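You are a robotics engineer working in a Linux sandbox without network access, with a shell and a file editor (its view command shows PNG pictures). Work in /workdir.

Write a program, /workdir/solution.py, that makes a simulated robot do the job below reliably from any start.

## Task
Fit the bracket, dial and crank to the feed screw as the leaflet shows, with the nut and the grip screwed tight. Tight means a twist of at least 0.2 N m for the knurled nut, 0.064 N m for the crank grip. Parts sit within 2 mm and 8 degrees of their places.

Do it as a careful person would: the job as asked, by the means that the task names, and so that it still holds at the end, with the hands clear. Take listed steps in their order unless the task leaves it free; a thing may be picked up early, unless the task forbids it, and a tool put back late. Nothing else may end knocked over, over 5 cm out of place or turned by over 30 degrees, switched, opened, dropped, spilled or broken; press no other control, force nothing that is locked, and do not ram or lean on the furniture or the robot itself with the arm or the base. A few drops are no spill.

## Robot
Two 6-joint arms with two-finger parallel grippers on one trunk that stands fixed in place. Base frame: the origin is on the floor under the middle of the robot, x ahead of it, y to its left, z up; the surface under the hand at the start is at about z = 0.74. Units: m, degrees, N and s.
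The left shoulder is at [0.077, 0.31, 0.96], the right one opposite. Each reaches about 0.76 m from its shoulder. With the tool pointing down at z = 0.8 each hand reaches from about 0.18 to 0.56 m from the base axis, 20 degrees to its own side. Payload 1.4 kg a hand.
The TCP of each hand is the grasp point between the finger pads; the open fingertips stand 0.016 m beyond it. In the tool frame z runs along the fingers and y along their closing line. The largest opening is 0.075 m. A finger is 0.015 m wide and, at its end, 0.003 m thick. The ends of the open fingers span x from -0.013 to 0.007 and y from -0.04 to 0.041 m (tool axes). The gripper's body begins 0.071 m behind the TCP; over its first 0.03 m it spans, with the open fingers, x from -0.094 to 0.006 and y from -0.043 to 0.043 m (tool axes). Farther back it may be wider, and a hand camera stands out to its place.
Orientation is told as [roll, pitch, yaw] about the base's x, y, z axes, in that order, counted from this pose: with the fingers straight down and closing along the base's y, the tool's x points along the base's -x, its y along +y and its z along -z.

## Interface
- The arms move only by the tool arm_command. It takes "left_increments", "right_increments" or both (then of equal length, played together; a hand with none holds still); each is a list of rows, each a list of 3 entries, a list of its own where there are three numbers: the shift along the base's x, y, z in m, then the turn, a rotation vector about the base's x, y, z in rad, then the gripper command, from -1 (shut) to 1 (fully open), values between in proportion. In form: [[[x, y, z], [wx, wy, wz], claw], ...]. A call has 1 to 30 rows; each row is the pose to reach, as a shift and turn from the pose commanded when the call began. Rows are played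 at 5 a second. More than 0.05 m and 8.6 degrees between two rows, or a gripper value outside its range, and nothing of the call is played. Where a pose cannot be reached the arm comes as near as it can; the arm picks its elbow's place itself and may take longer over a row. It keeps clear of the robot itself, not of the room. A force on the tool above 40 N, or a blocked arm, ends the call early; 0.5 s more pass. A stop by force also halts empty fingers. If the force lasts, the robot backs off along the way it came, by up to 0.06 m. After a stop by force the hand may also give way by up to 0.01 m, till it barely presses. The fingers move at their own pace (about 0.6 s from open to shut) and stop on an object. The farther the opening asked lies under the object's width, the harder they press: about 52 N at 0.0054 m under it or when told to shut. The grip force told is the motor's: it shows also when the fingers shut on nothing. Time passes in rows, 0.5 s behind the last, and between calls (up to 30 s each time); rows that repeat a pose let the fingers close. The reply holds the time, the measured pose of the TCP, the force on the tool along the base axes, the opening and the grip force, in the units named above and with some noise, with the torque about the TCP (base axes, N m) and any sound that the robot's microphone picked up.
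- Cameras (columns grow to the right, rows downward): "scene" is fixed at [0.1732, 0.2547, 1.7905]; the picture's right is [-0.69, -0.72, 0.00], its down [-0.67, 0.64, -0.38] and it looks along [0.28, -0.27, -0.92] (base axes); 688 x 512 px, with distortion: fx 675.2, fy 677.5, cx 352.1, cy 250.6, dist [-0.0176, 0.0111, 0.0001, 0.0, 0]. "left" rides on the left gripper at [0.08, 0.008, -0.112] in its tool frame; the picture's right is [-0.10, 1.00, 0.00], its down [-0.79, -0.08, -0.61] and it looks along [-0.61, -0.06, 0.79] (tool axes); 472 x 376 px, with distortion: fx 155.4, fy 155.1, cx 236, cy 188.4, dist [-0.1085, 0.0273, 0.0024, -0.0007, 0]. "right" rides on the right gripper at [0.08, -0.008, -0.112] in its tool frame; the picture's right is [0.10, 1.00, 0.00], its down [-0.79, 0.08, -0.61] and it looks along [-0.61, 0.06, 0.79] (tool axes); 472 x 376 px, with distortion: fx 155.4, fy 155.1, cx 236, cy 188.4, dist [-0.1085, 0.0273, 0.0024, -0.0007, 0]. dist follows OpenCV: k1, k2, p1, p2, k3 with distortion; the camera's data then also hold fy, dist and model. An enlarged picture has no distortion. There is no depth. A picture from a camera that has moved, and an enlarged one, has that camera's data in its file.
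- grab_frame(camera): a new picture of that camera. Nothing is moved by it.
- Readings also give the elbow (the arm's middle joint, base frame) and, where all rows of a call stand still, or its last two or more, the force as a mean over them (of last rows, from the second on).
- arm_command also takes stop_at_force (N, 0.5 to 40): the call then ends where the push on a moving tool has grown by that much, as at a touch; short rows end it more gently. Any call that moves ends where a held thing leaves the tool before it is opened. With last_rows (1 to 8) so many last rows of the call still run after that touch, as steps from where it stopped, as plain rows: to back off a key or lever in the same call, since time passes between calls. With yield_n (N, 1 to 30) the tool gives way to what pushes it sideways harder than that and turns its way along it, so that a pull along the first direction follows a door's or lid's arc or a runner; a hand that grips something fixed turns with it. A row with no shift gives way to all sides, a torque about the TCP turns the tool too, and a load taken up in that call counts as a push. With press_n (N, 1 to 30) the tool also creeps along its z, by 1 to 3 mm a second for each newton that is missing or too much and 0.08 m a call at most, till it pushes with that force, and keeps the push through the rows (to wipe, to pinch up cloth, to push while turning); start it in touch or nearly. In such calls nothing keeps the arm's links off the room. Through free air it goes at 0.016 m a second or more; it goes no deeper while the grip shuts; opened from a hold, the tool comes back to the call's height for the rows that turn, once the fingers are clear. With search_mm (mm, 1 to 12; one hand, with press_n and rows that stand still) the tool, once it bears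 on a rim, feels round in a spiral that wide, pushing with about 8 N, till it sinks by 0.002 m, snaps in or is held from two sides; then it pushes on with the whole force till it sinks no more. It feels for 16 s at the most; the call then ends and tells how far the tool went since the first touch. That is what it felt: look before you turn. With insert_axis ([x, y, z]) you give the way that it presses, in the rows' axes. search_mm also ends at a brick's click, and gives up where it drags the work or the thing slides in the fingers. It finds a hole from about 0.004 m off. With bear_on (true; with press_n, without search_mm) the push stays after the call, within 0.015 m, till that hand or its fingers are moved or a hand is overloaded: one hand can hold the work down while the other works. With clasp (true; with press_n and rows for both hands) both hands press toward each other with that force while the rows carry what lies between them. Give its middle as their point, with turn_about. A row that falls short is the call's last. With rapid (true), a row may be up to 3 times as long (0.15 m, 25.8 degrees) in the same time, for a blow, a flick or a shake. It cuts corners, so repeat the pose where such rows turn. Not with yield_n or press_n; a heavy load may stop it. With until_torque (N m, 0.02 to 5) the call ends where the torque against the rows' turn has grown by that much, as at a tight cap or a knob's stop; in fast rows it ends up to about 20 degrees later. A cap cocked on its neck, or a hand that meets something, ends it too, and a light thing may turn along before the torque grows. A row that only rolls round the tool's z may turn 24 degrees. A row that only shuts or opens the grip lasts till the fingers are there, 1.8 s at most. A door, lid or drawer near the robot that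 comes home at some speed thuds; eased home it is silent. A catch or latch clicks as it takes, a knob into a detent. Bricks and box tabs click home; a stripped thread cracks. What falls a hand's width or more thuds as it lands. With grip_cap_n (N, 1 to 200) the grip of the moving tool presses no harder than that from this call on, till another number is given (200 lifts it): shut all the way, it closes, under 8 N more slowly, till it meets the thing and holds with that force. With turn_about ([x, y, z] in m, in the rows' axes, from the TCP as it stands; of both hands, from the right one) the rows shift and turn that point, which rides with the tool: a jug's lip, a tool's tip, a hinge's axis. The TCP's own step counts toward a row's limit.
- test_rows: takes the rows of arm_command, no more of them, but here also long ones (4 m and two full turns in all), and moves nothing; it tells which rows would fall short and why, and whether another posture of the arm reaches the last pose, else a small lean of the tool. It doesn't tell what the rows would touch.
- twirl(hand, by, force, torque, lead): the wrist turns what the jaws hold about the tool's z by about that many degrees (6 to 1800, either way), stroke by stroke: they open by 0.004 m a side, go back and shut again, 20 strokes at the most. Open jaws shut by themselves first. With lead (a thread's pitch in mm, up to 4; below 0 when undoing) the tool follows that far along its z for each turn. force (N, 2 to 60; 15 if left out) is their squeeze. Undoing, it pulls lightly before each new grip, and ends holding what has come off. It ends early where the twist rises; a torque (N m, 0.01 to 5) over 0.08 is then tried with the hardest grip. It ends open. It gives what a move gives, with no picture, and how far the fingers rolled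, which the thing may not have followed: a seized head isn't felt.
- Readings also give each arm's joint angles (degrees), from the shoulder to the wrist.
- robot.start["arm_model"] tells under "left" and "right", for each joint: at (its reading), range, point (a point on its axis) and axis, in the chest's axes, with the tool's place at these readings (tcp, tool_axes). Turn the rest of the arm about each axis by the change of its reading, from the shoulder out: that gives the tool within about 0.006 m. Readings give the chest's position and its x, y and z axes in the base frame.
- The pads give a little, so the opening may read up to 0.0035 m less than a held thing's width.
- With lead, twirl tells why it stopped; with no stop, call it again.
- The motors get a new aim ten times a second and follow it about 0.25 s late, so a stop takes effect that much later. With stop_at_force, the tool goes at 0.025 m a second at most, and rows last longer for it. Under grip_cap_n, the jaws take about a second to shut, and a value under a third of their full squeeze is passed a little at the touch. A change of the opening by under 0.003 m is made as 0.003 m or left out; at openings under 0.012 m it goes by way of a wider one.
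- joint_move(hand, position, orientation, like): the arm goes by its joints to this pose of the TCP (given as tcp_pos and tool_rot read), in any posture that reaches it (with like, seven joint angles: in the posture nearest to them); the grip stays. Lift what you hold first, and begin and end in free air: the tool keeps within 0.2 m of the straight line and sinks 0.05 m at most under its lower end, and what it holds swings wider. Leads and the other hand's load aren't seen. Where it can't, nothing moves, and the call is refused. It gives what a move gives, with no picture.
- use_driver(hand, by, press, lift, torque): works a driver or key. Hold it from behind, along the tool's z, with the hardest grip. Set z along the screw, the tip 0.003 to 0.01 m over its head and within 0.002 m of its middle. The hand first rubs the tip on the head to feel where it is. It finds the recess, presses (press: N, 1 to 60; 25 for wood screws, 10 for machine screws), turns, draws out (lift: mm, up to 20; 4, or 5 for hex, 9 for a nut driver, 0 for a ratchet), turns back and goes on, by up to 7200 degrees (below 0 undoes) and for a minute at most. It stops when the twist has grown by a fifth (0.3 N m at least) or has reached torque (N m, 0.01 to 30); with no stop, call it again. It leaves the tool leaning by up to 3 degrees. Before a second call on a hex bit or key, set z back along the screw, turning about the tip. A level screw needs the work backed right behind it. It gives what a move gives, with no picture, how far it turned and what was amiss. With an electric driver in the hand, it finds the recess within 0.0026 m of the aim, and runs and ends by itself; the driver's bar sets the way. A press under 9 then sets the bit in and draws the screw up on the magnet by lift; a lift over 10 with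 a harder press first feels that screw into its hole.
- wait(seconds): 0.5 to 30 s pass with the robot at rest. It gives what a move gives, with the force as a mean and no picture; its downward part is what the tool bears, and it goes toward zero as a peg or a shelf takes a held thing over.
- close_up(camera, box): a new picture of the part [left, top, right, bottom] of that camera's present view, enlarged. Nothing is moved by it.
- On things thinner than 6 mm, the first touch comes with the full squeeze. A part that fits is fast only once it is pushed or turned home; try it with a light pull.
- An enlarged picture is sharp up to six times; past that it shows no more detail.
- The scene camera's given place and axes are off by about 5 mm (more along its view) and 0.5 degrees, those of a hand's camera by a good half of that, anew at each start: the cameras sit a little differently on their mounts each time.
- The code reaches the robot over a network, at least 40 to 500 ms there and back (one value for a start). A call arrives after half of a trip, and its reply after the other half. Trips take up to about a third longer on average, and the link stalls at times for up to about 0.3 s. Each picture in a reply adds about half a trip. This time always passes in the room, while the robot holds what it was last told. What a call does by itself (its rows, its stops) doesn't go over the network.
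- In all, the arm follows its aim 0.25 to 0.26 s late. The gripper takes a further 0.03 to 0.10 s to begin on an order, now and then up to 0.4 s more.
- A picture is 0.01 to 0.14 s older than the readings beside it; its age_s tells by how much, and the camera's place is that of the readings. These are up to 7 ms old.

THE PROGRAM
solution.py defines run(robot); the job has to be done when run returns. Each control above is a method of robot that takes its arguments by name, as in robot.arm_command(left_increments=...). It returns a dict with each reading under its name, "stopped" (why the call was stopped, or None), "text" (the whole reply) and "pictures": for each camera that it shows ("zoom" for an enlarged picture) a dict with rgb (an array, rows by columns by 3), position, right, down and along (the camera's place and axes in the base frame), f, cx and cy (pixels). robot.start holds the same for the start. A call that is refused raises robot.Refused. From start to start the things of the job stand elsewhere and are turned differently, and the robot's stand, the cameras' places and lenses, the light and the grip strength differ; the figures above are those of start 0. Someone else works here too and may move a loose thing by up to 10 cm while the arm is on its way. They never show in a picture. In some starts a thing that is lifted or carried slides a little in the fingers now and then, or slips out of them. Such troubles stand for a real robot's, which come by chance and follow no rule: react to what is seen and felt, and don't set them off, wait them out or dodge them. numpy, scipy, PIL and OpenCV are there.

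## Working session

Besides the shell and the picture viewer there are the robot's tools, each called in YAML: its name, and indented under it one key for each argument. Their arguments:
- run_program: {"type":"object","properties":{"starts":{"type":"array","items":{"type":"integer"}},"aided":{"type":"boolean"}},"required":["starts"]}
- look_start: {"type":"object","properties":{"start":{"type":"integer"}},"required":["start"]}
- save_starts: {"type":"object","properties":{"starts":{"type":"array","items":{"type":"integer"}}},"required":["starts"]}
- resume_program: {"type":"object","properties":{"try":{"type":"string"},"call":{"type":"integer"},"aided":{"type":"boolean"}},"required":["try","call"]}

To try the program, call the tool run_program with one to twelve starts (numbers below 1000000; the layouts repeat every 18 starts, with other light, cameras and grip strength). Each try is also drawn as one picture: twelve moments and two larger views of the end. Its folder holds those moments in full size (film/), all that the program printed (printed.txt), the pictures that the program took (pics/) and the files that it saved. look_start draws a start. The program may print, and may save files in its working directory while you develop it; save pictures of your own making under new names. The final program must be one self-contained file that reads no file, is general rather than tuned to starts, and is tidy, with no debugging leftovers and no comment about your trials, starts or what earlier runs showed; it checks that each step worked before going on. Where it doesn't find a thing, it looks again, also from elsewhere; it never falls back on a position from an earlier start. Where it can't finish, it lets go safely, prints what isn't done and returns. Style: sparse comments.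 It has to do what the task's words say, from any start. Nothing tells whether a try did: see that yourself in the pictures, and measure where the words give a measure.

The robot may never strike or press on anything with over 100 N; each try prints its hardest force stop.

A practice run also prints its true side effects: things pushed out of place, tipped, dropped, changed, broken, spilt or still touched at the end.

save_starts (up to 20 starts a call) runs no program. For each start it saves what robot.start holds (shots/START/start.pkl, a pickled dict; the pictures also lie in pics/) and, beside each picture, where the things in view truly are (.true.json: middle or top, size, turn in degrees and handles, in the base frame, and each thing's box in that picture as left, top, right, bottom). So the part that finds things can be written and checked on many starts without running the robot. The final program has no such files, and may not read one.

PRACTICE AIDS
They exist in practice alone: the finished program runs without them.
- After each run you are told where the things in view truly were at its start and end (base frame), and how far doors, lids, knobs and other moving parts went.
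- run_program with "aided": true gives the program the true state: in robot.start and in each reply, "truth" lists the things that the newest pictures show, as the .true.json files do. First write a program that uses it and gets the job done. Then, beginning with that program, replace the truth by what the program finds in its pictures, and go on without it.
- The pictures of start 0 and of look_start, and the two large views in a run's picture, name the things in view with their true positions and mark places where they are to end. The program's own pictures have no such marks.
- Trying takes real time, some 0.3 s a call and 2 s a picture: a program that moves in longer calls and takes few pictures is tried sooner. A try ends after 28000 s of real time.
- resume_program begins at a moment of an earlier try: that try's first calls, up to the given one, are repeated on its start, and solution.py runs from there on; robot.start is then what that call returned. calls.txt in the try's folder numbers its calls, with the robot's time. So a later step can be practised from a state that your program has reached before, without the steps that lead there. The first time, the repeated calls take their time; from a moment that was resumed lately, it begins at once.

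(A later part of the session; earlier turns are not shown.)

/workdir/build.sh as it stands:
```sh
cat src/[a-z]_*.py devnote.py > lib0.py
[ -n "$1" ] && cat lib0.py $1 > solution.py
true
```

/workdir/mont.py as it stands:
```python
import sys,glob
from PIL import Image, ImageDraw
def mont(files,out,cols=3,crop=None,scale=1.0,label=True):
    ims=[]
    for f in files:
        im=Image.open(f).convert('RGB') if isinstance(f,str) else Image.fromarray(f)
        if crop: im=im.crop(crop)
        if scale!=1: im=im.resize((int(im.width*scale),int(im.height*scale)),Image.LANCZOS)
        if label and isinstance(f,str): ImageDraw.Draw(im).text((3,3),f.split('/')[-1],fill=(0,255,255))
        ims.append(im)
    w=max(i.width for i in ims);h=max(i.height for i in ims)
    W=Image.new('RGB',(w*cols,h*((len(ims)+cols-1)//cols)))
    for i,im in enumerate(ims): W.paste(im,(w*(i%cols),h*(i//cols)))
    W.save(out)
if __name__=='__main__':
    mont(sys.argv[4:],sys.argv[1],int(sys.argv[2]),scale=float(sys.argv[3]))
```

```bash
cd /workdir && grep "PLAN\|TROUBLE\|TRUE\|STOPPED\|BLOCKED\|spot\|HANDOVER\|width\|held\|offered" runs/073_start103/notes.txt | cut -c1-140 | tail -n +7 | head -50
```

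```text
35s spot crank 0.424 0.407 89.9
35s spot crank 0.408 0.534 90.5
36s spot crank 0.374 0.253 112.6
38s spot crank 0.426 0.693 89.9
38s PLAN crank  left 7.310 pitch 89.9 -102.9
38s held 0.934 [-0.5 0.0 0.1 0.2 -0.1 0.0] at [-91.4 55.3 11.8] 89.9 #25
38s width 11.8 22.8
38s held 1.000 [0.1 0.6 -0.3 0.1 -0.0 -0.1] at [-88.7 56.1 41.4] 89.3 #26
42s HANDOVER 20.0 [300.0 0.0 900.0] 53.0 pitch 10.000
42s held 1.000 [-0.6 -0.0 -0.3 0.5 1.6 -1.4] at [-229.8 38.3 141.9] 53.3 #28
42s offered 0.954 [0.1 1.4 0.3 0.3 -0.0 -0.1] #30
42s offered 0.920 [0.3 -0.2 -0.1 0.1 -0.1 -0.1] #31
42s offered 0.908 [-0.2 -0.0 -0.0 -0.0 -0.1 -0.0] #32
42s width 18.1 21.6
42s held 0.812 [0.4 -0.5 0.4 -0.0 -0.0 -0.0] at [-228.5 38.6 141.3] 53.5 #33
42s held 0.788 [-0.1 -0.2 0.4 -0.4 0.0 0.0] at [-139.2 0.4 23.9] 0.596 #35
42s    TRUE crank arm [-140.0 13.0 6.0] foot/top [0.0 12.0] tilt 180 yaw 91.0
44s PLAN crank ferry right 4.568 pitch 45.0 90.4
44s held 0.963 [-0.1 0.1 0.1 0.0 0.0 -0.0] at [-139.6 1.4 -0.0] 0.060 #39
44s held 0.947 [0.1 -0.4 -0.3 -0.0 0.0 0.0] at [-139.5 1.1 -0.3] 0.111 #40
44s width 23.0 22.3
45s held 0.913 [-0.1 0.3 0.1 0.4 0.0 0.0] at [-139.0 -1.1 31.9] 0.405 #41
45s held 0.912 [0.1 0.4 -0.1 -0.0 0.0 0.0] at [-142.6 -3.5 14.7] 1.462 #43
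45s    TRUE crank arm [-136.0 11.0 6.0] foot/top [0.0 12.0] tilt 180 yaw 71.0
45s PLAN crank  right 4.645 pitch 52.0 69.8
45s held 0.874 [-0.2 0.3 -0.2 -0.1 0.0 0.0] at [-140.5 -2.3 -0.2] 0.185 #47
45s width 21.6 20.8
45s held 0.894 [0.4 1.3 0.0 0.1 -0.0 -0.0] at [-138.7 -3.2 30.3] 0.564 #48
45s held 0.917 [0.6 0.7 -0.1 0.0 -0.0 -0.0] at [-140.3 32.9 18.8] 1.143 #50
46s    TRUE crank arm [-132.0 44.0 6.0] foot/top [0.0 12.0] tilt 180 yaw 51.0
```

```bash
cd /workdir && cat e43.py; cat st.py; rm -rf src_v11; cp -r src src_v11; python clean.py final.py; sh build.sh e43.py
```

```text
class Done(Exception): pass
class Stress(Job):
    """Dev only: drops each part on its way to the screw and recovers it."""
    def seat(self, part, yaw=0):
        return frame(apply(self.base, [0, -THROW * (part.kind is GRIP), part.seat]), self.base[:3, :3] @ rot_z(yaw))
    def due(self):
        self.crank_face = "up"
        return self.now
    def slide_on(self, arm, target):
        part = arm.load
        if self.dropped:
            note("RECOVERED", part.kind.name, "calls", self.robot.n - self.dropped, "troubles", _troubles[0])
            self.dropped = 0
        if self.first is None: self.first = part.home
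        if not self.left:
            if part.kind is not GRIP and part.kind not in RACKED and self.pick_ease(arm, part, [self.first @ inv(arm.held)])[0] > 1 and tilt_of(self.first) < 3:
                self.set_down(arm, self.first)
            else:
                self.put_aside(arm)
            raise Done
        self.left -= 1; self.serial += 1; part.tries = 1; _troubles[0] = 0; part.doubted = ()
        self.drops[:] = [(part.kind, "travel", self.rng.uniform(0.25, 0.8))]
        self.dropped = self.robot.n
        self.travel(arm, raised(target, entry(part) + 0.02 - part.seat) @ inv(arm.held))
        raise Trouble("no drop")
    def free_spots(self, part):
        spots = super().free_spots(part)
        return spots if self.left or self.dropped else sorted(spots, key=lambda p: -abs(p[1] - self.base[1, 3]))

_checkpoint = checkpoint
def checkpoint(job, name): _checkpoint(job, f"d{job.serial}_{name}")

def stress(job, order, limit=1150):
    sabotage(job, job.drops); MAXT[0] = 6
    for i, n in order:
        if job.robot.n > limit: break
        job.now, job.left, job.first, job.dropped = job.parts[i], n, None, 0
        job.now.tries = 0; _troubles[0] = 0
        try:
            job.assemble()
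        except Done:
            pass
        except (Trouble, SystemExit, job.robot.Refused) as e:
            note("FAILED", job.now.kind.name, "after drop" if job.dropped else "other", e); truth(job, TRUE[job.now.kind])
            job.drops[:] = []
            try: job.free_hands()
            except Trouble as e: note("FAILED free", e)

def run(robot):
    job = Stress(Counted(robot))
    job.rng, job.drops, job.serial = np.random.default_rng(int(robot.start["left_tcp_pos"][0] * 1e6)), [], 0
    job.prepare()
    order = [(6, 3), (1, 3), (9, 2), (8, 2), (3, 2), (4, 2), (0, 2), (5, 1), (7, 1), (1, 1), (6, 1)]
    k = int(job.rng.integers(0, 6))
    stress(job, order[k:6] + order[:k] + order[6:])
import sys,glob,re,collections
tot=collections.Counter();rows=[]
for f in sorted(glob.glob(f'runs/{sys.argv[1]}_*/notes.txt')):
    cur=None;s=f.split('/')[1][-3:]
    for l in open(f):
        w=l.split()
        if len(w)<2: continue
        if w[1]=='CHECKPOINT':
            cp=w[2]
            if cur and not cur['cp']: cur['cp']=cp
        if w[1]=='SABOTAGE': cur=dict(kind=w[2],at=l[l.index('['):].strip(),tr=[],true=[],cp=None)
        elif cur and w[1]=='TROUBLE': cur['tr'].append(' '.join(w[3:]).replace('the ','').replace(cur['kind'],'').strip()[:22])
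        elif cur and w[1]=='TRUE': cur['true'].append(re.sub(r'\.0|foot/top ','',l[l.index('['):].strip()))
        elif w[1]=='RECOVERED' and cur:
            tot[cur['kind'],'ok']+=1
            if len(cur['tr'])>2 or int(w[-3])>130: rows.append(f"slow {s} {cur['cp']} {cur['kind']} {w[-3]} {cur['true'][:1]} {cur['tr'][1:5]}")
            cur=None
        elif w[1]=='FAILED':
            if cur:
                tot[cur['kind'],'FAIL']+=1; print(f"FAIL {s} {cur['cp']} {cur['kind']} {cur['true'][-1:]} {sorted(set(cur['tr'][1:]))}")
            else: print('OTHER',s,cp,l.strip()[:110])
            cur=None
print(*rows,sep='\n');print(sorted(tot.items()))
once []
2409 lines; long: 0
```

run_program:
  starts: [400,401,402,403,404,405,406,407,408,412,414,415]
  aided: true

```text
start 400: the program ran to its end; ended at 1933 s after 1322 calls; force stops 0; side effects: crank nut on the floor; crank dial was dropped, not set down; crank bracket was dropped, not set down; crank hub was dropped, not set down; crank nut was dropped, not set down; crank arm was dropped, not set down; picture: runs/074_start400/film.png
truly, at the start (base frame, m): thrust race middle [0.365, 0.025, 0.766], turned -90.0 degrees; thrust race middle [0.365, 0.085, 0.766], turned -90.0 degrees; screw bracket middle [0.309, 0.186, 0.765], turned -103.0 degrees; dial hub middle [0.513, 0.225, 0.768], turned 5.0 degrees; graduated dial middle [0.391, 0.219, 0.764], turned 1.0 degrees; fibre washer middle [0.365, -0.195, 0.764], turned -90.0 degrees; crank arm middle [0.48, -0.249, 0.768], turned -90.0 degrees; black washer middle [0.365, -0.26, 0.764], turned -90.0 degrees; knurled nut middle [0.328, -0.062, 0.763], turned -170.0 degrees; crank grip middle [0.48, -0.355, 0.788], turned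 -90.0 degrees; feed screw middle [0.48, -0.085, 0.845], turned -90.0 degrees; feed screw board middle [0.445, -0.085, 0.758], turned -90.0 degrees
truly, at the end (base frame, m): thrust race middle [0.382, 0.013, 0.763], turned -95.0 degrees; thrust race middle [0.365, 0.085, 0.766], turned -90.0 degrees; screw bracket middle [0.307, 0.188, 0.765], turned -106.0 degrees; dial hub middle [0.34, -0.399, 0.768], turned 58.0 degrees; graduated dial middle [0.392, 0.218, 0.764], turned -4.0 degrees; fibre washer middle [0.37, -0.194, 0.765], turned -94.0 degrees; crank arm middle [0.527, 0.082, 0.761], turned -31.0 degrees; black washer middle [0.365, -0.26, 0.764], turned -90.0 degrees; crank grip middle [0.503, -0.131, 0.763], turned -67.0 degrees; feed screw middle [0.48, -0.085, 0.845], turned -90.0 degrees; feed screw board middle [0.445, -0.085, 0.758], turned -90.0 degrees

start 401: the program ran to its end; ended at 1267 s after 944 calls; force stops 0; side effects: crank dial was dropped, not set down; crank bracket was dropped, not set down; crank hub was dropped, not set down; crank nut was dropped, not set down; crank arm was dropped, not set down; picture: runs/074_start401/film.png
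truly, at the start (base frame, m): thrust race middle [0.465, 0.125, 0.766], turned -90.0 degrees; thrust race middle [0.465, 0.185, 0.766], turned -90.0 degrees; screw bracket middle [0.439, 0.032, 0.765], turned 53.0 degrees; dial hub middle [0.626, 0.231, 0.768], turned -4.0 degrees; graduated dial middle [0.472, 0.302, 0.764], turned 38.0 degrees; fibre washer middle [0.465, -0.095, 0.764], turned -90.0 degrees; crank arm middle [0.58, -0.149, 0.768], turned -90.0 degrees; black washer middle [0.465, -0.16, 0.764], turned -90.0 degrees; knurled nut middle [0.434, -0.309, 0.763], turned 101.0 degrees; crank grip middle [0.58, -0.255, 0.788], turned -90.0 degrees
truly, at the end (base frame, m): thrust race middle [0.616, 0.331, 0.759], turned -57.0 degrees; thrust race middle [0.465, 0.185, 0.766], turned -90.0 degrees; screw bracket middle [0.436, 0.03, 0.765], turned 55.0 degrees; dial hub middle [0.548, 0.331, 0.768], turned -56.0 degrees; graduated dial middle [0.442, 0.33, 0.764], turned 73.0 degrees; fibre washer middle [0.508, 0.296, 0.757], turned -9.0 degrees; crank arm middle [0.534, 0.145, 0.761], turned -128.0 degrees; black washer middle [0.579, 0.294, 0.757], turned -77.0 degrees; knurled nut middle [0.436, -0.309, 0.763], turned 121.0 degrees; crank grip middle [0.626, -0.108, 0.763], turned 38.0 degrees; feed screw middle [0.58, 0.015, 0.845], turned -90.0 degrees; feed screw board middle [0.545, 0.015, 0.758], turned -90.0 degrees; leaflet middle [0.815, -0.097, 0.873], turned -89.0 degrees

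start 402: the program ran to its end; ended at 1963 s after 1408 calls; force stops 0; side effects: crank hub was dropped, not set down; crank dial was dropped, not set down; crank nut was dropped, not set down; crank arm was dropped, not set down; crank bracket was dropped, not set down; picture: runs/074_start402/film.png
truly, at the start (base frame, m): thrust race middle [0.415, 0.075, 0.766], turned -90.0 degrees; thrust race middle [0.415, 0.135, 0.766], turned -90.0 degrees; screw bracket middle [0.406, -0.066, 0.765], turned 147.0 degrees; dial hub middle [0.456, 0.309, 0.768], turned -88.0 degrees; graduated dial middle [0.425, 0.215, 0.764], turned -90.0 degrees; fibre washer middle [0.415, -0.145, 0.764], turned -90.0 degrees; crank arm middle [0.53, -0.199, 0.768], turned -90.0 degrees; black washer middle [0.415, -0.21, 0.764], turned -90.0 degrees; knurled nut middle [0.59, -0.174, 0.763], turned -58.0 degrees; crank grip middle [0.53, -0.305, 0.788], turned -90.0 degrees; feed screw middle [0.53, -0.035, 0.845], turned -90.0 degrees; feed screw board middle [0.495, -0.035, 0.758], turned -90.0 degrees
truly, at the end (base frame, m): thrust race middle [0.496, 0.279, 0.759], turned -60.0 degrees; thrust race middle [0.415, 0.135, 0.766], turned -90.0 degrees; screw bracket middle [0.404, -0.063, 0.765], turned 150.0 degrees; dial hub middle [0.392, -0.35, 0.768], turned -169.0 degrees; graduated dial middle [0.425, 0.215, 0.764], turned -113.0 degrees; fibre washer middle [0.461, -0.351, 0.757], turned -67.0 degrees; crank arm middle [0.553, 0.129, 0.761], turned -131.0 degrees; black washer middle [0.461, 0.28, 0.757], turned -50.0 degrees; knurled nut middle [0.591, -0.175, 0.763], turned -27.0 degrees; crank grip middle [0.553, 0.28, 0.763], turned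 179.0 degrees; feed screw middle [0.53, -0.035, 0.845], turned -90.0 degrees; feed screw board middle [0.495, -0.035, 0.758], turned -90.0 degrees; leaflet middle [0.787, -0.103, 0.873], turned -83.0 degrees

start 403: the program ran to its end; ended at 1277 s after 862 calls; force stops 0; side effects: crank arm was dropped, not set down; crank dial was dropped, not set down; crank nut was dropped, not set down; crank hub was dropped, not set down; crank bracket was dropped, not set down; picture: runs/074_start403/film.png
truly, at the start (base frame, m): thrust race middle [0.415, 0.075, 0.766], turned -90.0 degrees; thrust race middle [0.415, 0.135, 0.766], turned -90.0 degrees; screw bracket middle [0.547, 0.067, 0.765], turned -43.0 degrees; dial hub middle [0.526, 0.275, 0.768], turned 115.0 degrees; graduated dial middle [0.425, 0.215, 0.764], turned -90.0 degrees; fibre washer middle [0.415, -0.145, 0.764], turned -90.0 degrees; crank arm middle [0.53, -0.198, 0.768], turned -90.0 degrees; black washer middle [0.415, -0.21, 0.764], turned -90.0 degrees; knurled nut middle [0.419, 0.003, 0.763], turned -35.0 degrees; crank grip middle [0.53, -0.305, 0.788], turned -90.0 degrees; feed screw middle [0.53, -0.035, 0.845], turned -90.0 degrees; feed screw board middle [0.495, -0.035, 0.758], turned -90.0 degrees
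truly, at the end (base frame, m): thrust race middle [0.39, 0.28, 0.759], turned -83.0 degrees; thrust race middle [0.411, 0.136, 0.77], turned -91.0 degrees; screw bracket middle [0.494, 0.137, 0.765], turned -59.0 degrees; dial hub middle [0.53, 0.276, 0.768], turned 119.0 degrees; graduated dial middle [0.424, 0.215, 0.764], turned -87.0 degrees; fibre washer middle [0.46, 0.279, 0.757], turned 75.0 degrees; crank arm middle [0.376, -0.348, 0.761], turned 171.0 degrees; black washer middle [0.565, -0.349, 0.757], turned 56.0 degrees; knurled nut middle [0.419, 0.004, 0.763], turned -33.0 degrees; crank grip middle [0.46, -0.28, 0.763], turned -41.0 degrees; feed screw board middle [0.495, -0.035, 0.758], turned -90.0 degrees; feed screw middle [0.53, -0.035, 0.845], turned -90.0 degrees

start 404: the program ran to its end; ended at 1334 s after 898 calls; force stops 0; side effects: crank arm was dropped, not set down; crank dial was dropped, not set down; crank nut was dropped, not set down; crank hub was dropped, not set down; crank bracket was dropped, not set down; picture: runs/074_start404/film.png
truly, at the start (base frame, m): thrust race middle [0.365, 0.125, 0.766], turned -90.0 degrees; thrust race middle [0.365, 0.185, 0.766], turned -90.0 degrees; screw bracket middle [0.478, 0.185, 0.765], turned -105.0 degrees; dial hub middle [0.485, 0.322, 0.768], turned 136.0 degrees; graduated dial middle [0.393, 0.316, 0.764], turned 17.0 degrees; fibre washer middle [0.365, -0.095, 0.764], turned -90.0 degrees; crank arm middle [0.48, -0.149, 0.768], turned -90.0 degrees; black washer middle [0.365, -0.16, 0.764], turned -90.0 degrees; knurled nut middle [0.326, -0.239, 0.763], turned 38.0 degrees; crank grip middle [0.48, -0.255, 0.788], turned -90.0 degrees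; feed screw middle [0.48, 0.015, 0.845], turned -90.0 degrees; feed screw board middle [0.445, 0.015, 0.758], turned -90.0 degrees
truly, at the end (base frame, m): thrust race middle [0.341, 0.33, 0.759], turned -33.0 degrees; thrust race middle [0.365, 0.185, 0.766], turned -90.0 degrees; screw bracket middle [0.477, 0.183, 0.765], turned -104.0 degrees; dial hub middle [0.488, 0.322, 0.768], turned 107.0 degrees; graduated dial middle [0.395, 0.314, 0.764], turned 2.0 degrees; fibre washer middle [0.342, -0.266, 0.757], turned -109.0 degrees; crank arm middle [0.349, 0.038, 0.761], turned -49.0 degrees; black washer middle [0.481, -0.3, 0.757], turned -156.0 degrees; knurled nut middle [0.521, -0.295, 0.768], turned 22.0 degrees; crank grip middle [0.41, -0.299, 0.763], turned 81.0 degrees; feed screw board middle [0.445, 0.015, 0.758], turned -90.0 degrees; feed screw middle [0.48, 0.015, 0.845], turned -90.0 degrees; leaflet middle [0.72, 0.071, 0.873], turned -89.0 degrees

start 405: the program ran to its end; ended at 1151 s after 821 calls; force stops 0; side effects: crank nut was dropped, not set down; crank arm was dropped, not set down; crank dial was dropped, not set down; crank hub was dropped, not set down; crank bracket was dropped, not set down; picture: runs/074_start405/film.png
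truly, at the start (base frame, m): thrust race middle [0.415, 0.225, 0.766], turned -90.0 degrees; thrust race middle [0.415, 0.285, 0.766], turned -90.0 degrees; screw bracket middle [0.6, 0.297, 0.765], turned -76.0 degrees; dial hub middle [0.421, 0.446, 0.768], turned 171.0 degrees; graduated dial middle [0.538, 0.432, 0.764], turned -28.0 degrees; fibre washer middle [0.415, 0.005, 0.764], turned -90.0 degrees; crank arm middle [0.53, -0.049, 0.768], turned -90.0 degrees; black washer middle [0.415, -0.06, 0.764], turned -90.0 degrees; knurled nut middle [0.522, -0.208, 0.763], turned 63.0 degrees; crank grip middle [0.53, -0.155, 0.788], turned -90.0 degrees; feed screw middle [0.53, 0.115, 0.845], turned -90.0 degrees; feed screw board middle [0.495, 0.115, 0.758], turned -90.0 degrees
truly, at the end (base frame, m): thrust race middle [0.415, 0.285, 0.766], turned -90.0 degrees; screw bracket middle [0.601, 0.295, 0.765], turned -74.0 degrees; dial hub middle [0.423, 0.448, 0.768], turned 166.0 degrees; graduated dial middle [0.538, 0.429, 0.764], turned -34.0 degrees; fibre washer middle [0.878, 0.483, 0.742], turned 142.0 degrees; crank arm middle [0.486, 0.208, 0.761], turned -131.0 degrees; black washer middle [0.39, -0.166, 0.757], turned -102.0 degrees; crank grip middle [0.554, 0.054, 0.763], turned -138.0 degrees; feed screw middle [0.53, 0.115, 0.845], turned -90.0 degrees; feed screw board middle [0.495, 0.115, 0.758], turned -90.0 degrees; leaflet middle [0.781, 0.082, 0.873], turned -87.0 degrees

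start 406: the program ran to its end; ended at 1619 s after 1190 calls; force stops 0; side effects: crank dial was dropped, not set down; crank nut was dropped, not set down; crank arm was dropped, not set down; crank bracket was dropped, not set down; crank hub was dropped, not set down; picture: runs/074_start406/film.png
truly, at the start (base frame, m): thrust race middle [0.465, 0.025, 0.766], turned -90.0 degrees; thrust race middle [0.465, 0.085, 0.766], turned -90.0 degrees; screw bracket middle [0.395, -0.065, 0.761], turned 95.0 degrees; dial hub middle [0.599, 0.207, 0.768], turned -16.0 degrees; graduated dial middle [0.503, 0.201, 0.764], turned 172.0 degrees; fibre washer middle [0.465, -0.195, 0.764], turned -90.0 degrees; crank arm middle [0.58, -0.249, 0.768], turned -90.0 degrees; black washer middle [0.465, -0.26, 0.764], turned -90.0 degrees; knurled nut middle [0.528, -0.477, 0.747], turned 59.0 degrees; crank grip middle [0.58, -0.355, 0.788], turned -90.0 degrees
truly, at the end (base frame, m): thrust race middle [0.44, 0.231, 0.759], turned 4.0 degrees; thrust race middle [0.479, 0.093, 0.768], turned -46.0 degrees; screw bracket middle [0.363, -0.037, 0.763], turned 127.0 degrees; dial hub middle [0.617, -0.4, 0.768], turned -112.0 degrees; graduated dial middle [0.517, -0.273, 0.764], turned -75.0 degrees; fibre washer middle [0.44, -0.295, 0.757], turned -90.0 degrees; crank arm middle [0.601, 0.081, 0.761], turned -149.0 degrees; black washer middle [0.441, 0.196, 0.757], turned -48.0 degrees; knurled nut middle [0.512, -0.401, 0.768], turned 159.0 degrees; crank grip middle [0.438, -0.4, 0.763], turned 118.0 degrees

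start 407: the program ran to its end; ended at 1783 s after 957 calls; force stops 0; side effects: crank bracket was dropped, not set down; crank hub was dropped, not set down; crank dial was dropped, not set down; crank arm was dropped, not set down; crank nut was dropped, not set down; picture: runs/074_start407/film.png
truly, at the start (base frame, m): thrust race middle [0.415, 0.025, 0.766], turned -90.0 degrees; thrust race middle [0.415, 0.085, 0.766], turned -90.0 degrees; screw bracket middle [0.38, 0.252, 0.765], turned 77.0 degrees; dial hub middle [0.547, 0.222, 0.768], turned -138.0 degrees; graduated dial middle [0.463, 0.26, 0.764], turned 149.0 degrees; fibre washer middle [0.415, -0.195, 0.764], turned -90.0 degrees; crank arm middle [0.53, -0.249, 0.768], turned -90.0 degrees; black washer middle [0.415, -0.26, 0.764], turned -90.0 degrees; knurled nut middle [0.36, -0.071, 0.763], turned -27.0 degrees; crank grip middle [0.53, -0.355, 0.788], turned -90.0 degrees; feed screw middle [0.53, -0.085, 0.845], turned -90.0 degrees; feed screw board middle [0.495, -0.085, 0.758], turned -90.0 degrees
truly, at the end (base frame, m): thrust race middle [0.529, 0.229, 0.759], turned -146.0 degrees; thrust race middle [0.432, 0.07, 0.768], turned -90.0 degrees; screw bracket middle [0.383, 0.251, 0.765], turned 78.0 degrees; dial hub middle [0.566, -0.396, 0.768], turned -148.0 degrees; graduated dial middle [0.464, 0.259, 0.764], turned 130.0 degrees; fibre washer middle [0.496, -0.4, 0.757], turned -89.0 degrees; crank arm middle [0.376, -0.399, 0.761], turned 171.0 degrees; black washer middle [0.423, 0.229, 0.757], turned -37.0 degrees; knurled nut middle [0.361, -0.07, 0.763], turned 17.0 degrees; crank grip middle [0.46, -0.331, 0.763], turned -39.0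 degrees; feed screw board middle [0.495, -0.085, 0.758], turned -90.0 degrees; feed screw middle [0.53, -0.085, 0.845], turned -90.0 degrees

start 408: the program ran to its end; ended at 1739 s after 1073 calls; force stops 0; side effects: crank nut on the floor; crank hub was dropped, not set down; crank arm was dropped, not set down; crank dial was dropped, not set down; crank nut was dropped, not set down; crank bracket was dropped, not set down; picture: runs/074_start408/film.png
truly, at the start (base frame, m): thrust race middle [0.365, 0.075, 0.766], turned -90.0 degrees; thrust race middle [0.365, 0.135, 0.766], turned -90.0 degrees; screw bracket middle [0.537, 0.079, 0.765], turned -177.0 degrees; dial hub middle [0.405, 0.285, 0.768], turned -80.0 degrees; graduated dial middle [0.375, 0.215, 0.764], turned -90.0 degrees; fibre washer middle [0.365, -0.145, 0.764], turned -90.0 degrees; crank arm middle [0.48, -0.199, 0.768], turned -90.0 degrees; black washer middle [0.365, -0.21, 0.764], turned -90.0 degrees; knurled nut middle [0.307, 0.02, 0.762], turned -23.0 degrees; crank grip middle [0.48, -0.305, 0.788], turned -90.0 degrees; feed screw middle [0.48, -0.035, 0.845], turned -90.0 degrees; feed screw board middle [0.445, -0.035, 0.758], turned -90.0 degrees; leaflet middle [0.705, -0.101, 0.873], turned -89.0 degrees
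truly, at the end (base frame, m): thrust race middle [0.339, 0.28, 0.759], turned -20.0 degrees; thrust race middle [0.365, 0.135, 0.766], turned -90.0 degrees; screw bracket middle [0.51, 0.275, 0.765], turned 160.0 degrees; dial hub middle [0.405, 0.283, 0.768], turned -110.0 degrees; graduated dial middle [0.374, 0.215, 0.764], turned -16.0 degrees; fibre washer middle [0.481, -0.351, 0.757], turned -81.0 degrees; crank arm middle [0.639, 0.175, 0.746], turned -169.0 degrees; black washer middle [0.48, 0.245, 0.757], turned -38.0 degrees; crank grip middle [0.409, -0.35, 0.763], turned 140.0 degrees; feed screw middle [0.48, -0.035, 0.845], turned -90.0 degrees; feed screw board middle [0.445, -0.035, 0.758], turned -90.0 degrees; leaflet middle [0.705, -0.101, 0.873], turned -89.0 degrees

start 412: the program ran to its end; ended at 1782 s after 1170 calls; force stops 0; side effects: crank nut was dropped, not set down; crank hub was dropped, not set down; crank dial was dropped, not set down; crank arm was dropped, not set down; crank bracket was dropped, not set down; picture: runs/074_start412/film.png
truly, at the start (base frame, m): thrust race middle [0.415, 0.175, 0.766], turned -90.0 degrees; thrust race middle [0.415, 0.235, 0.766], turned -90.0 degrees; screw bracket middle [0.341, 0.2, 0.759], turned 120.0 degrees; dial hub middle [0.573, 0.318, 0.768], turned 104.0 degrees; graduated dial middle [0.416, 0.375, 0.764], turned 24.0 degrees; fibre washer middle [0.415, -0.045, 0.764], turned -90.0 degrees; crank arm middle [0.53, -0.099, 0.768], turned -90.0 degrees; black washer middle [0.415, -0.11, 0.764], turned -90.0 degrees; knurled nut middle [0.595, -0.041, 0.763], turned 52.0 degrees; crank grip middle [0.53, -0.205, 0.788], turned -90.0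 degrees; feed screw middle [0.53, 0.065, 0.845], turned -90.0 degrees; feed screw board middle [0.495, 0.065, 0.758], turned -90.0 degrees
truly, at the end (base frame, m): thrust race middle [0.495, -0.251, 0.759], turned -174.0 degrees; thrust race middle [0.415, 0.235, 0.766], turned -90.0 degrees; screw bracket middle [0.459, -0.216, 0.765], turned 31.0 degrees; dial hub middle [0.392, -0.25, 0.768], turned 65.0 degrees; graduated dial middle [0.416, 0.376, 0.764], turned -19.0 degrees; fibre washer middle [0.564, -0.25, 0.757], turned 72.0 degrees; crank arm middle [0.551, 0.243, 0.761], turned 170.0 degrees; black washer middle [0.567, -0.179, 0.757], turned -103.0 degrees; knurled nut middle [0.495, 0.379, 0.768], turned 179.0 degrees; crank grip middle [0.568, 0.379, 0.763], turned 178.0 degrees; feed screw middle [0.531, 0.065, 0.845], turned -90.0 degrees; feed screw board middle [0.495, 0.065, 0.758], turned -90.0 degrees; leaflet middle [0.792, 0.066, 0.873], turned -93.0 degrees

start 414: the program ran to its end; ended at 2052 s after 1180 calls; force stops 0; side effects: crank race is still touched; crank nut was dropped, not set down; crank dial was dropped, not set down; crank bracket was dropped, not set down; crank arm was dropped, not set down; crank hub was dropped, not set down; picture: runs/074_start414/film.png
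truly, at the start (base frame, m): thrust race middle [0.365, 0.025, 0.766], turned -90.0 degrees; thrust race middle [0.365, 0.085, 0.766], turned -90.0 degrees; screw bracket middle [0.44, 0.041, 0.765], turned 139.0 degrees; dial hub middle [0.365, 0.239, 0.768], turned -8.0 degrees; graduated dial middle [0.541, 0.21, 0.764], turned -85.0 degrees; fibre washer middle [0.365, -0.195, 0.764], turned -90.0 degrees; crank arm middle [0.48, -0.249, 0.768], turned -90.0 degrees; black washer middle [0.365, -0.26, 0.764], turned -90.0 degrees; knurled nut middle [0.556, -0.176, 0.763], turned -171.0 degrees; crank grip middle [0.48, -0.355, 0.788], turned -90.0 degrees; feed screw middle [0.48, -0.085, 0.845], turned -90.0 degrees; feed screw board middle [0.445, -0.085, 0.758], turned -90.0 degrees
truly, at the end (base frame, m): thrust race middle [0.365, 0.085, 0.766], turned -90.0 degrees; screw bracket middle [0.439, 0.043, 0.765], turned -39.0 degrees; dial hub middle [0.367, 0.238, 0.768], turned -24.0 degrees; graduated dial middle [0.342, -0.4, 0.764], turned -131.0 degrees; fibre washer middle [0.447, 0.232, 0.757], turned -70.0 degrees; crank arm middle [0.506, 0.078, 0.761], turned -130.0 degrees; black washer middle [0.411, 0.229, 0.757], turned -40.0 degrees; knurled nut middle [0.485, -0.398, 0.768], turned 179.0 degrees; crank grip middle [0.41, -0.4, 0.763], turned -65.0 degrees; feed screw middle [0.48, -0.085, 0.845], turned -90.0 degrees; feed screw board middle [0.445, -0.085, 0.758], turned -90.0 degrees; leaflet middle [0.728, -0.051, 0.873], turned -90.0 degrees

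start 415: the program ran to its end; ended at 1687 s after 1166 calls; force stops 0; side effects: crank race on the floor; crank nut was dropped, not set down; crank bracket was dropped, not set down; crank dial was dropped, not set down; crank hub was dropped, not set down; crank arm was dropped, not set down; picture: runs/074_start415/film.png
truly, at the start (base frame, m): thrust race middle [0.365, 0.225, 0.766], turned -90.0 degrees; thrust race middle [0.365, 0.285, 0.766], turned -90.0 degrees; screw bracket middle [0.513, 0.219, 0.765], turned 124.0 degrees; dial hub middle [0.477, 0.41, 0.768], turned 99.0 degrees; graduated dial middle [0.399, 0.424, 0.764], turned -19.0 degrees; fibre washer middle [0.365, 0.005, 0.764], turned -90.0 degrees; crank arm middle [0.48, -0.048, 0.768], turned -90.0 degrees; black washer middle [0.365, -0.06, 0.764], turned -90.0 degrees; knurled nut middle [0.269, -0.056, 0.747], turned 57.0 degrees; crank grip middle [0.48, -0.155, 0.788], turned -90.0 degrees; feed screw middle [0.48, 0.115, 0.845], turned -90.0 degrees; feed screw board middle [0.445, 0.115, 0.758], turned -90.0 degrees
truly, at the end (base frame, m): thrust race middle [0.365, 0.285, 0.766], turned -90.0 degrees; screw bracket middle [0.431, -0.178, 0.765], turned -121.0 degrees; dial hub middle [0.482, 0.411, 0.768], turned 80.0 degrees; graduated dial middle [0.401, 0.423, 0.764], turned -48.0 degrees; fibre washer middle [0.365, 0.005, 0.764], turned -90.0 degrees; crank arm middle [0.344, -0.214, 0.761], turned -73.0 degrees; black washer middle [0.365, -0.06, 0.764], turned -90.0 degrees; knurled nut middle [0.481, -0.2, 0.768], turned 179.0 degrees; crank grip middle [0.41, -0.097, 0.763], turned -22.0 degrees; feed screw middle [0.48, 0.115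, 0.845], turned -90.0 degrees; feed screw board middle [0.445, 0.115, 0.758], turned -90.0 degrees; leaflet middle [0.725, 0.187, 0.873], turned -85.0 degrees
```

```bash
cd /workdir && python st.py 074 | cut -c1-260
```

```text
FAIL 400 d8_p9_2 grip ['[23 -46 8] [-4 20] tilt 90 yaw -67'] ["isn't where it was", 'right arm has no clear']
FAIL 400 d10_p8_2 nut ['[-2398 244 13] [-757 -727] tilt 90 yaw -175'] ['no hand can take  wher', "wasn't found"]
FAIL 400 d15_p0_2 thrust ['[-98 98 8] [-1 17] tilt 16 yaw -95'] ['no hand can take  race', "race isn't where it wa"]
FAIL 401 d5_p6_2 crank ['[-145 -48 6] [0 13] tilt 178 yaw -147'] ["fingers didn't close o"]
FAIL 401 d9_p9_2 grip ['[46 -123 8] [-6 21] tilt 88 yaw 38'] ["isn't where it was", 'no hand can take  wher']
FAIL 402 d5_p6_2 crank ['[-117 -80 10] [-1 20] tilt 21 yaw -152'] ['no hand can take  wher']
FAIL 405 d4_p9_2 grip ['[24 -61 8] [-6 21] tilt 88 yaw -138'] ["isn't where it was", 'no hand can take  wher']
OTHER 405 d15_p5_2 52s FAILED fibre washer other the fibre washer wasn't found
FAIL 406 d2_p1_2 bracket ['[365 -38 763] [-20 35] tilt 94 yaw 131'] ["wasn't found"]
OTHER 406 d17_p1_2 216s FAILED bracket other the bracket wasn't found
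FAIL 408 d12_p8_2 nut ['[1029 70 13] [-757 -727] tilt 90 yaw 59'] ["wasn't found"]
OTHER 408 d20_p6_7 145s FAILED crank other too many troubles
FAIL 414 d15_p0_2 thrust ['[-439 -19 -611] [-615 -606] tilt 180 yaw 115'] ['no hand can take  race', "race isn't where it wa"]
FAIL 415 d15_p0_2 thrust ['[-2087 1324 -742] [-760 -724] tilt 90 yaw -27'] ["fingers didn't close o", 'no hand can take  race', "race isn't where it wa"]
slow 400 d7_p9_2 grip 179 ['[20 -70 8] [-6 21] tilt 88 yaw 500'] ["isn't where it was", "isn't where it was", 'has left fingers']
slow 402 d15_p5_2 fibre 97 ['[-64 -88 2] [0 4] tilt 180 yaw -47'] ["fingers didn't get rou", "fingers didn't get rou", "fingers didn't get rou"]
slow 404 d9_p6_2 crank 51 ['[0 -122 11] [0 22] tilt 7 yaw -87'] ["isn't where it was", 'has left fingers']
slow 412 d2_p9_2 grip 125 ['[-56 1 8] [-6 21] tilt 88 yaw -84'] ["isn't where it was", "isn't where it was", "isn't where it was", 'no hand can take  wher']
[(('black', 'ok'), 10), (('bracket', 'FAIL'), 1), (('bracket', 'ok'), 43), (('crank', 'FAIL'), 2), (('crank', 'ok'), 39), (('dial', 'ok'), 24), (('fibre', 'ok'), 9), (('grip', 'FAIL'), 3), (('grip', 'ok'), 19), (('hub', 'ok'), 24), (('nut', 'FAIL'), 2), (('nut
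```

```bash
cd /workdir && ep(){ echo "== $1 $2"; awk "/CHECKPOINT $2 /{f=1} f&&/FAILED|RECOVERED/{exit} f" runs/074_start$1/notes.txt | grep "$3" | cut -c1-${5:-120} | head -$4; }; ep 401 d5_p6_2 "PLAN\|TROUBLE\|width\|held\|TRUE" 12; ep 401 d9_p9_2 "PLAN\|TROUBLE\|spot grip .* 0\.[6-9].* " 10; ep 402 d5_p6_2 "PLAN\|TROUBLE\|measure.*\[-1[0-9][0-9]\.[0-9] -[5-9]" 9 150; ep 400 d15_p0_2 "PLAN\|TROUBLE\|measure.*\[-9[0-9]\.[0-9] [19]" 7 150;  ep 408 d20_p6_1 "PLAN\|TROUBLE\|RECOV\|TRUE" 10
```

```text
== 401 d5_p6_2
15s PLAN crank  right 5.941 pitch 45.0 54.7
15s held 0.923 [-0.1 0.5 -1.7 -0.1 0.1 0.0] at [-135.7 -44.9 -1.7] 0.215 #81
15s held 0.923 [0.2 0.7 -0.1 0.1 -0.0 0.0] at [-136.0 -44.2 -1.9] 0.234 #82
15s width 25.9 24.7
15s TROUBLE Lost the fingers didn't close on the crank
15s    TRUE crank arm [-144.0 -55.0 6.0] foot/top [0.0 13.0] tilt 178 yaw -128.0
17s PLAN crank  right 5.844 pitch 45.0 51.8
17s held 0.852 [-0.2 0.3 -1.5 -0.1 0.1 0.0] at [-135.7 -44.0 -1.5] 0.249 #92
17s width 25.7 24.5
17s TROUBLE Lost the fingers didn't close on the crank
17s    TRUE crank arm [-144.0 -54.0 6.0] foot/top [0.0 13.0] tilt 178 yaw -132.0
19s PLAN crank  right 5.807 pitch 45.0 47.8
== 401 d9_p9_2
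34s spot grip 0.477 0.847 88.1
34s TROUBLE Lost no hand can take the grip where it lies
34s spot grip 0.478 0.857 88.1
34s TROUBLE Lost no hand can take the grip where it lies
35s spot grip 0.478 0.857 88.1
35s TROUBLE Lost no hand can take the grip where it lies
35s spot grip 0.478 0.893 88.1
36s spot grip 0.292 0.744 22.4
36s spot grip 0.254 0.856 88.2
38s spot grip 0.481 0.874 89.0
== 402 d5_p6_2
14s measure crank 0 (0.250 0.270 0.289 0.289 0.291 0.260) [-112.9 -62.0 28.8] 31.0 -178.8 #76
15s measure crank 90 (0.428 0.390 0.379 0.442 0.450 0.429) [-108.9 -80.7 35.0] 103.5 175.8 #77
16s measure crank 90 (0.489 0.453 0.460 0.453 0.460 0.460) [-129.7 -82.3 11.5] 90.1 26.7 #79
16s measure crank 0 (0.338 0.874 0.889 0.859 0.808 0.742) [-105.1 -70.6 2.6] 18.0 -150.5 #80
17s TROUBLE Lost no hand can take the crank where it lies
18s measure crank 0 (0.265 0.256 0.258 0.249 0.227 0.247) [-101.8 -65.5 -0.0] 0.001 179.9 #82
19s measure crank 90 (0.386 0.418 0.418 0.414 0.405 0.390) [-106.9 -81.8 30.8] 104.6 175.5 #83
20s measure crank 90 (0.344 0.573 0.453 0.453 0.453 0.453) [-145.7 -74.8 15.2] 76.2 19.1 #85
20s measure crank 0 (0.382 0.684 0.654 0.596 0.583 0.530) [-105.3 -69.6 8.6] 21.7 -146.6 #86
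== 400 d15_p0_2
273s measure thrust race 0 (0.686 0.553 0.586 0.595 0.591 0.591) [-96.8 97.6 -0.0] 0.002 -0.000 #1032
274s measure thrust race 90 (0.434 0.513 0.537 0.529 0.537 0.521) [-99.6 96.6 13.8] 134.6 4.152 #1033
277s PLAN thrust race  left 8.799 pitch 45.0 -40.0
277s TROUBLE Lost the thrust race isn't where it was
278s measure thrust race 0 (0.664 0.691 0.682 0.674 0.617 0.604) [-97.8 98.4 1.1] 17.3 -0.249 #1046
278s measure thrust race 90 (0.444 0.590 0.622 0.603 0.587 0.585) [-99.3 96.7 13.9] 134.5 35.9 #1047
278s measure nut 0 (0.605 0.609 0.624 0.630 0.620 0.598) [-99.8 96.1 18.6] 172.8 -15.7 #1048
== 408 d20_p6_1
```

```bash
cd /workdir && ep(){ echo "== $1 $2"; awk "/CHECKPOINT $2 /{f=1} f&&/FAILED|RECOVERED/{exit} f" runs/074_start$1/notes.txt | grep "$3" | cut -c1-${5:-120} | head -$4; }; ep 400 d15_p0_2 "PLAN\|TROUBLE\|spot thrust race [0-9.]* 0.[6-9]\|measure thrust race 0.*\[-9[0-9]\.[0-9] [19]" 12 150; grep "CHECKPOINT d20\|CHECKPOINT d19" runs/074_start408/notes.txt | head -3; tail -n 400 runs/074_start408/notes.txt | grep "PLAN\|TROUBLE\|TRUE" | tail -n 7 | cut -c1-120; cd runs; python ../mont.py /workdir/m.png 4 0.45 074_start401/dbg/082.jpg 074_start402/dbg/080.jpg 074_start400/dbg/1032.jpg 074_start400/dbg/1046.jpg; grep -n "^HOLDERS\|^VICE\|^SPINDLE\|^GROUND\|^LEAFLET\|^TRUNK" -A2 ../src/c_parts.py | cut -c1-170; grep -n "def hand_balls" -A16 ../src/*.py | cut -d- -f3-
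```

```text
== 400 d15_p0_2
273s measure thrust race 0 (0.686 0.553 0.586 0.595 0.591 0.591) [-96.8 97.6 -0.0] 0.002 -0.000 #1032
274s spot thrust race 0.451 0.686 0.002
277s PLAN thrust race  left 8.799 pitch 45.0 -40.0
277s TROUBLE Lost the thrust race isn't where it was
278s measure thrust race 0 (0.664 0.691 0.682 0.674 0.617 0.604) [-97.8 98.4 1.1] 17.3 -0.249 #1046
278s spot thrust race 0.456 0.691 17.3
282s measure thrust race 0 (0.664 0.796 0.796 0.790 0.768 0.742) [-97.2 97.9 1.0] 16.4 -0.266 #1060
282s spot thrust race 0.431 0.796 16.4
288s spot thrust race 0.340 0.936 89.1
288s TROUBLE Lost no hand can take the thrust race where it lies
288s measure thrust race 0 (0.643 0.700 0.706 0.687 0.673 0.661) [-98.5 98.3 2.5] 17.6 -0.350 #1084
289s spot thrust race 0.457 0.706 17.6
67s CHECKPOINT d19_p1_2 call 841 t 1417.1
69s CHECKPOINT d19_p6_1 call 874 t 1473.1
70s CHECKPOINT d20_p6_2 call 896 t 1504.2
122s TROUBLE Lost no hand can take the crank where it lies
122s    TRUE crank arm [159.0 210.0 -9.0] foot/top [-15.0 -3.0] tilt 180 yaw -169.0
128s TROUBLE Lost no hand can take the crank where it lies
128s    TRUE crank arm [159.0 210.0 -9.0] foot/top [-15.0 -3.0] tilt 180 yaw -169.0
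145s TROUBLE Lost no hand can take the crank where it lies
145s    TRUE crank arm [159.0 210.0 -9.0] foot/top [-15.0 -3.0] tilt 180 yaw -169.0
145s    TRUE crank arm [159.0 210.0 -9.0] foot/top [-15.0 -3.0] tilt 180 yaw -169.0
119:HOLDERS = np.array([(0, -270, 14, 14, 0, 0, 14), (0, -145, 20, 4, 0, 0, 7), (0, -185, 20, 4, 0, 0, 7),
120-                    (-115, 110, 0, 0, 9, 0, 16), (-115, 170, 0, 0, 9, 0, 16), (-105, 250, 0, 0, 11, 0, 10),
121-                    (-5, 250, 0, 0, 6, 0, 12), (-115, -110, 0, 0, 13, 0, 11), (-115, -175, 0, 0, 7, 0, 11),
--
123:LEAFLET = np.array([(front + 60, 0, 60, 300, 0, -900, top)
124-                    for front, top in [(145, 10), (156, 45), (172, 95), (196, 165), (228, 255)]]) * MM
125:GROUND = np.array([(0, 0, 900, 900, 0, -900, -15), (-35, 0, 140, 360, 0, -900, 0)]) * MM
126:VICE = np.array([(0, 0, 27, 33, 0, 0, 26)]) * MM
127:SPINDLE = np.array([(0, 0, 0, 0, 13, 0, 92), (0, 0, 0, 0, 7, 0, 181)]) * MM
128:TRUNK = np.array([(0, 0, 185, 395, 0, 815, 872), (60, 300, 0, 0, 55, 860, 1000), (60, -300, 0, 0, 55, 860, 1000)]) * MM
129-
130-THROW = 44.3 * MM
../src/c_parts.py:84:def hand_balls(opening):
    """Balls (x, y, z, radius with some room) that fill a hand."""
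    balls = [(-45, 0, z, 38) for z in (-100, -130, -165, -200)] + [(87, 0, -119, 21)]
    balls += [(x, 0, -118, 10) for x in (0, 20, 40, 60)]
    balls += [(x, y, -71, 18) for x in (-4, -30, -56, -82) for y in (-34, -11, 11, 34)]
    for side in (1, -1):
        balls += [(x, side * (opening / 2 + y), z, r) for x, y, z, r in
                  [(4.5, 2, 13.5, 2.5), (-3, 2, 13, 3), (3, 3, 4, 5), (-9, 2, 4, 5), (1, 5, -8, 8), (-17, 3, -8, 8),
                   (0, 8, -23, 10), (-28, 4, -23, 10), (-2, 15, -44, 14), (-40, 14, -44, 14), (-78, 14, -52, 16)]]
    return np.array(balls) * MM


@dataclass(frozen=True, eq=False)
class Kind:
    """A sort of part. Lengths in mm, from the middle of its foot."""
    name: str
    shape: Shape
```

View /workdir/m.png

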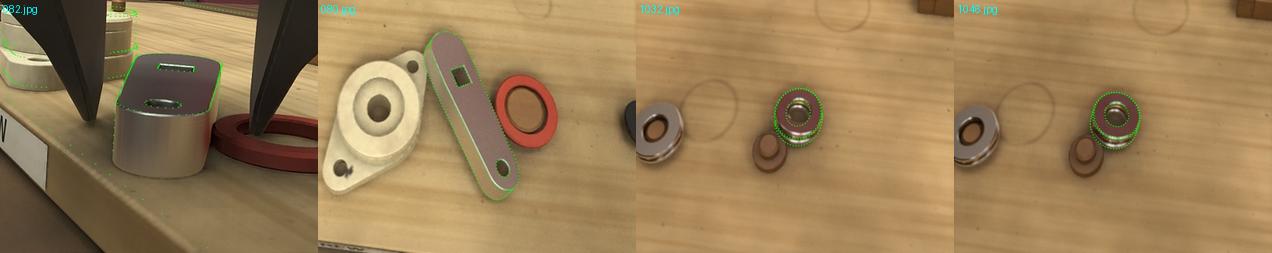

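```bash
cd /workdir && ls src && wc -l src/*.py && grep -n "def credible" -A48 src/f_bench.py
```

```text
a_geom.py
b_kin.py
c_parts.py
d_arm.py
e_scan.py
f_bench.py
g_plan.py
h_work.py
i_job.py
   451 src/a_geom.py
    80 src/b_kin.py
   186 src/c_parts.py
   225 src/d_arm.py
   133 src/e_scan.py
   407 src/f_bench.py
   244 src/g_plan.py
   587 src/h_work.py
   140 src/i_job.py
  2453 total
272:    def credible(self, view, part, support, fallen):
273-        """Whether a find is the part, by its outline, its colour and its place."""
274-        kind, tilt = part.kind, tilt_of(part.pose)
275-        a = np.arange(24) * np.pi / 12
276-        face = np.c_[np.cos(a), np.sin(a), 0 * a] * np.mean(kind.face) + UP * kind.height * (0.5 if tilt > 45 else 1)
277-        colour = likeness(view.sample(view.project(apply(part.pose, face * MM))), board_tint(view, self.base), kind).mean()
278-        # A bright part that leans mirrors the room, so its colour tells nothing.
279-        mirrors = fallen and kind in BRIGHT and 8 < tilt < 172 and support > 0.75
280-        alike = mirrors or colour > (0.1 if support < 0.8 else 0.03)
281-        if fallen:
282-            shown = view.clear(apply(part.pose, kind.shape.edges[::3, 0]), self.screens(part, part.pose)).mean()
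283-            placed = shown > 0.45 and (self.overlaps(part, part.pose, VICE, LEAFLET) > 0.002).mean() < 0.15
284-        else:
285-            placed = kind not in RACKED or tilt < 5 and part.pose[2, 3] > BOARD_TOP + 0.003
286-        chances = 3 if colour > 0.35 and support > 0.7 else 1
287-        enough = 0.76 if self.by_leaflet(part.middle) else 0.66 - 0.12 * colour * fallen
288-        note("  credible", colour, alike, placed, True, part.doubts >= chances, fallen and shown)
289-        return support > enough and alike and placed and part.doubts < chances
290-
291-    def survey(self, wanted, near=None):
292-        """Looks from one place after another till the wanted parts are found; first round the point `near`."""
293-        places = [(arm, x, y * arm.sign, z)
294-                  for x, y, z in [(-0.11, 0.2, 0.19), (-0.13, 0.06, 0.24), (-0.05, 0.33, 0.17), (-0.2, 0.2, 0.19),
295-                                  (-0.02, 0.16, 0.15), (-0.15, 0.42, 0.19)] for arm in self.arms]
296-        if near is not None:
297-            x, y, _ = apply(inv(self.base), near)
298-            places.sort(key=lambda p: np.hypot(p[1] + 0.04 - x, p[2] - y))
299-            places.insert(0, (self.arms[int(near[1] < 0)], x - 0.04, y, 0.17 if abs(y) > 0.12 else 0.24))
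300-        for arm, *place in places:
301-            if all(p.pose is not None for p in wanted):
302-                return
303-            self.park(self.other(arm))
304-            self.travel(arm, self.stance(arm, *place))
305-            self.spot(arm, near is not None)
306-
307-    # Keeping clear
308-
309-    def obstacles(self, but=(), fixtures=(GROUND, HOLDERS, VICE, LEAFLET)):
310-        back, rows = inv(self.base), []
311-        for p in self.parts:
312-            if p.pose is None or p in but:
313-                continue
314-            T = back @ p.pose
315-            if tilt_of(T) < 45:
316-                rows += [(*apply(T, [x * MM, 0, 0])[:2], 0, 0, r * MM, T[2, 3],
317-                          apply(T, [x * MM, 0, top * MM])[2] + r * MM * norm(T[2, :2])) for x, r, top in p.kind.bulk]
318-            else:
319-                P, mid = apply(back, p.corners(0)), apply(back, p.middle)[:2]
320-                rows.append((*mid, 0, 0, np.linalg.norm(P[:, :2] - mid, axis=1).max(), P[:, 2].min(), P[:, 2].max()))
```

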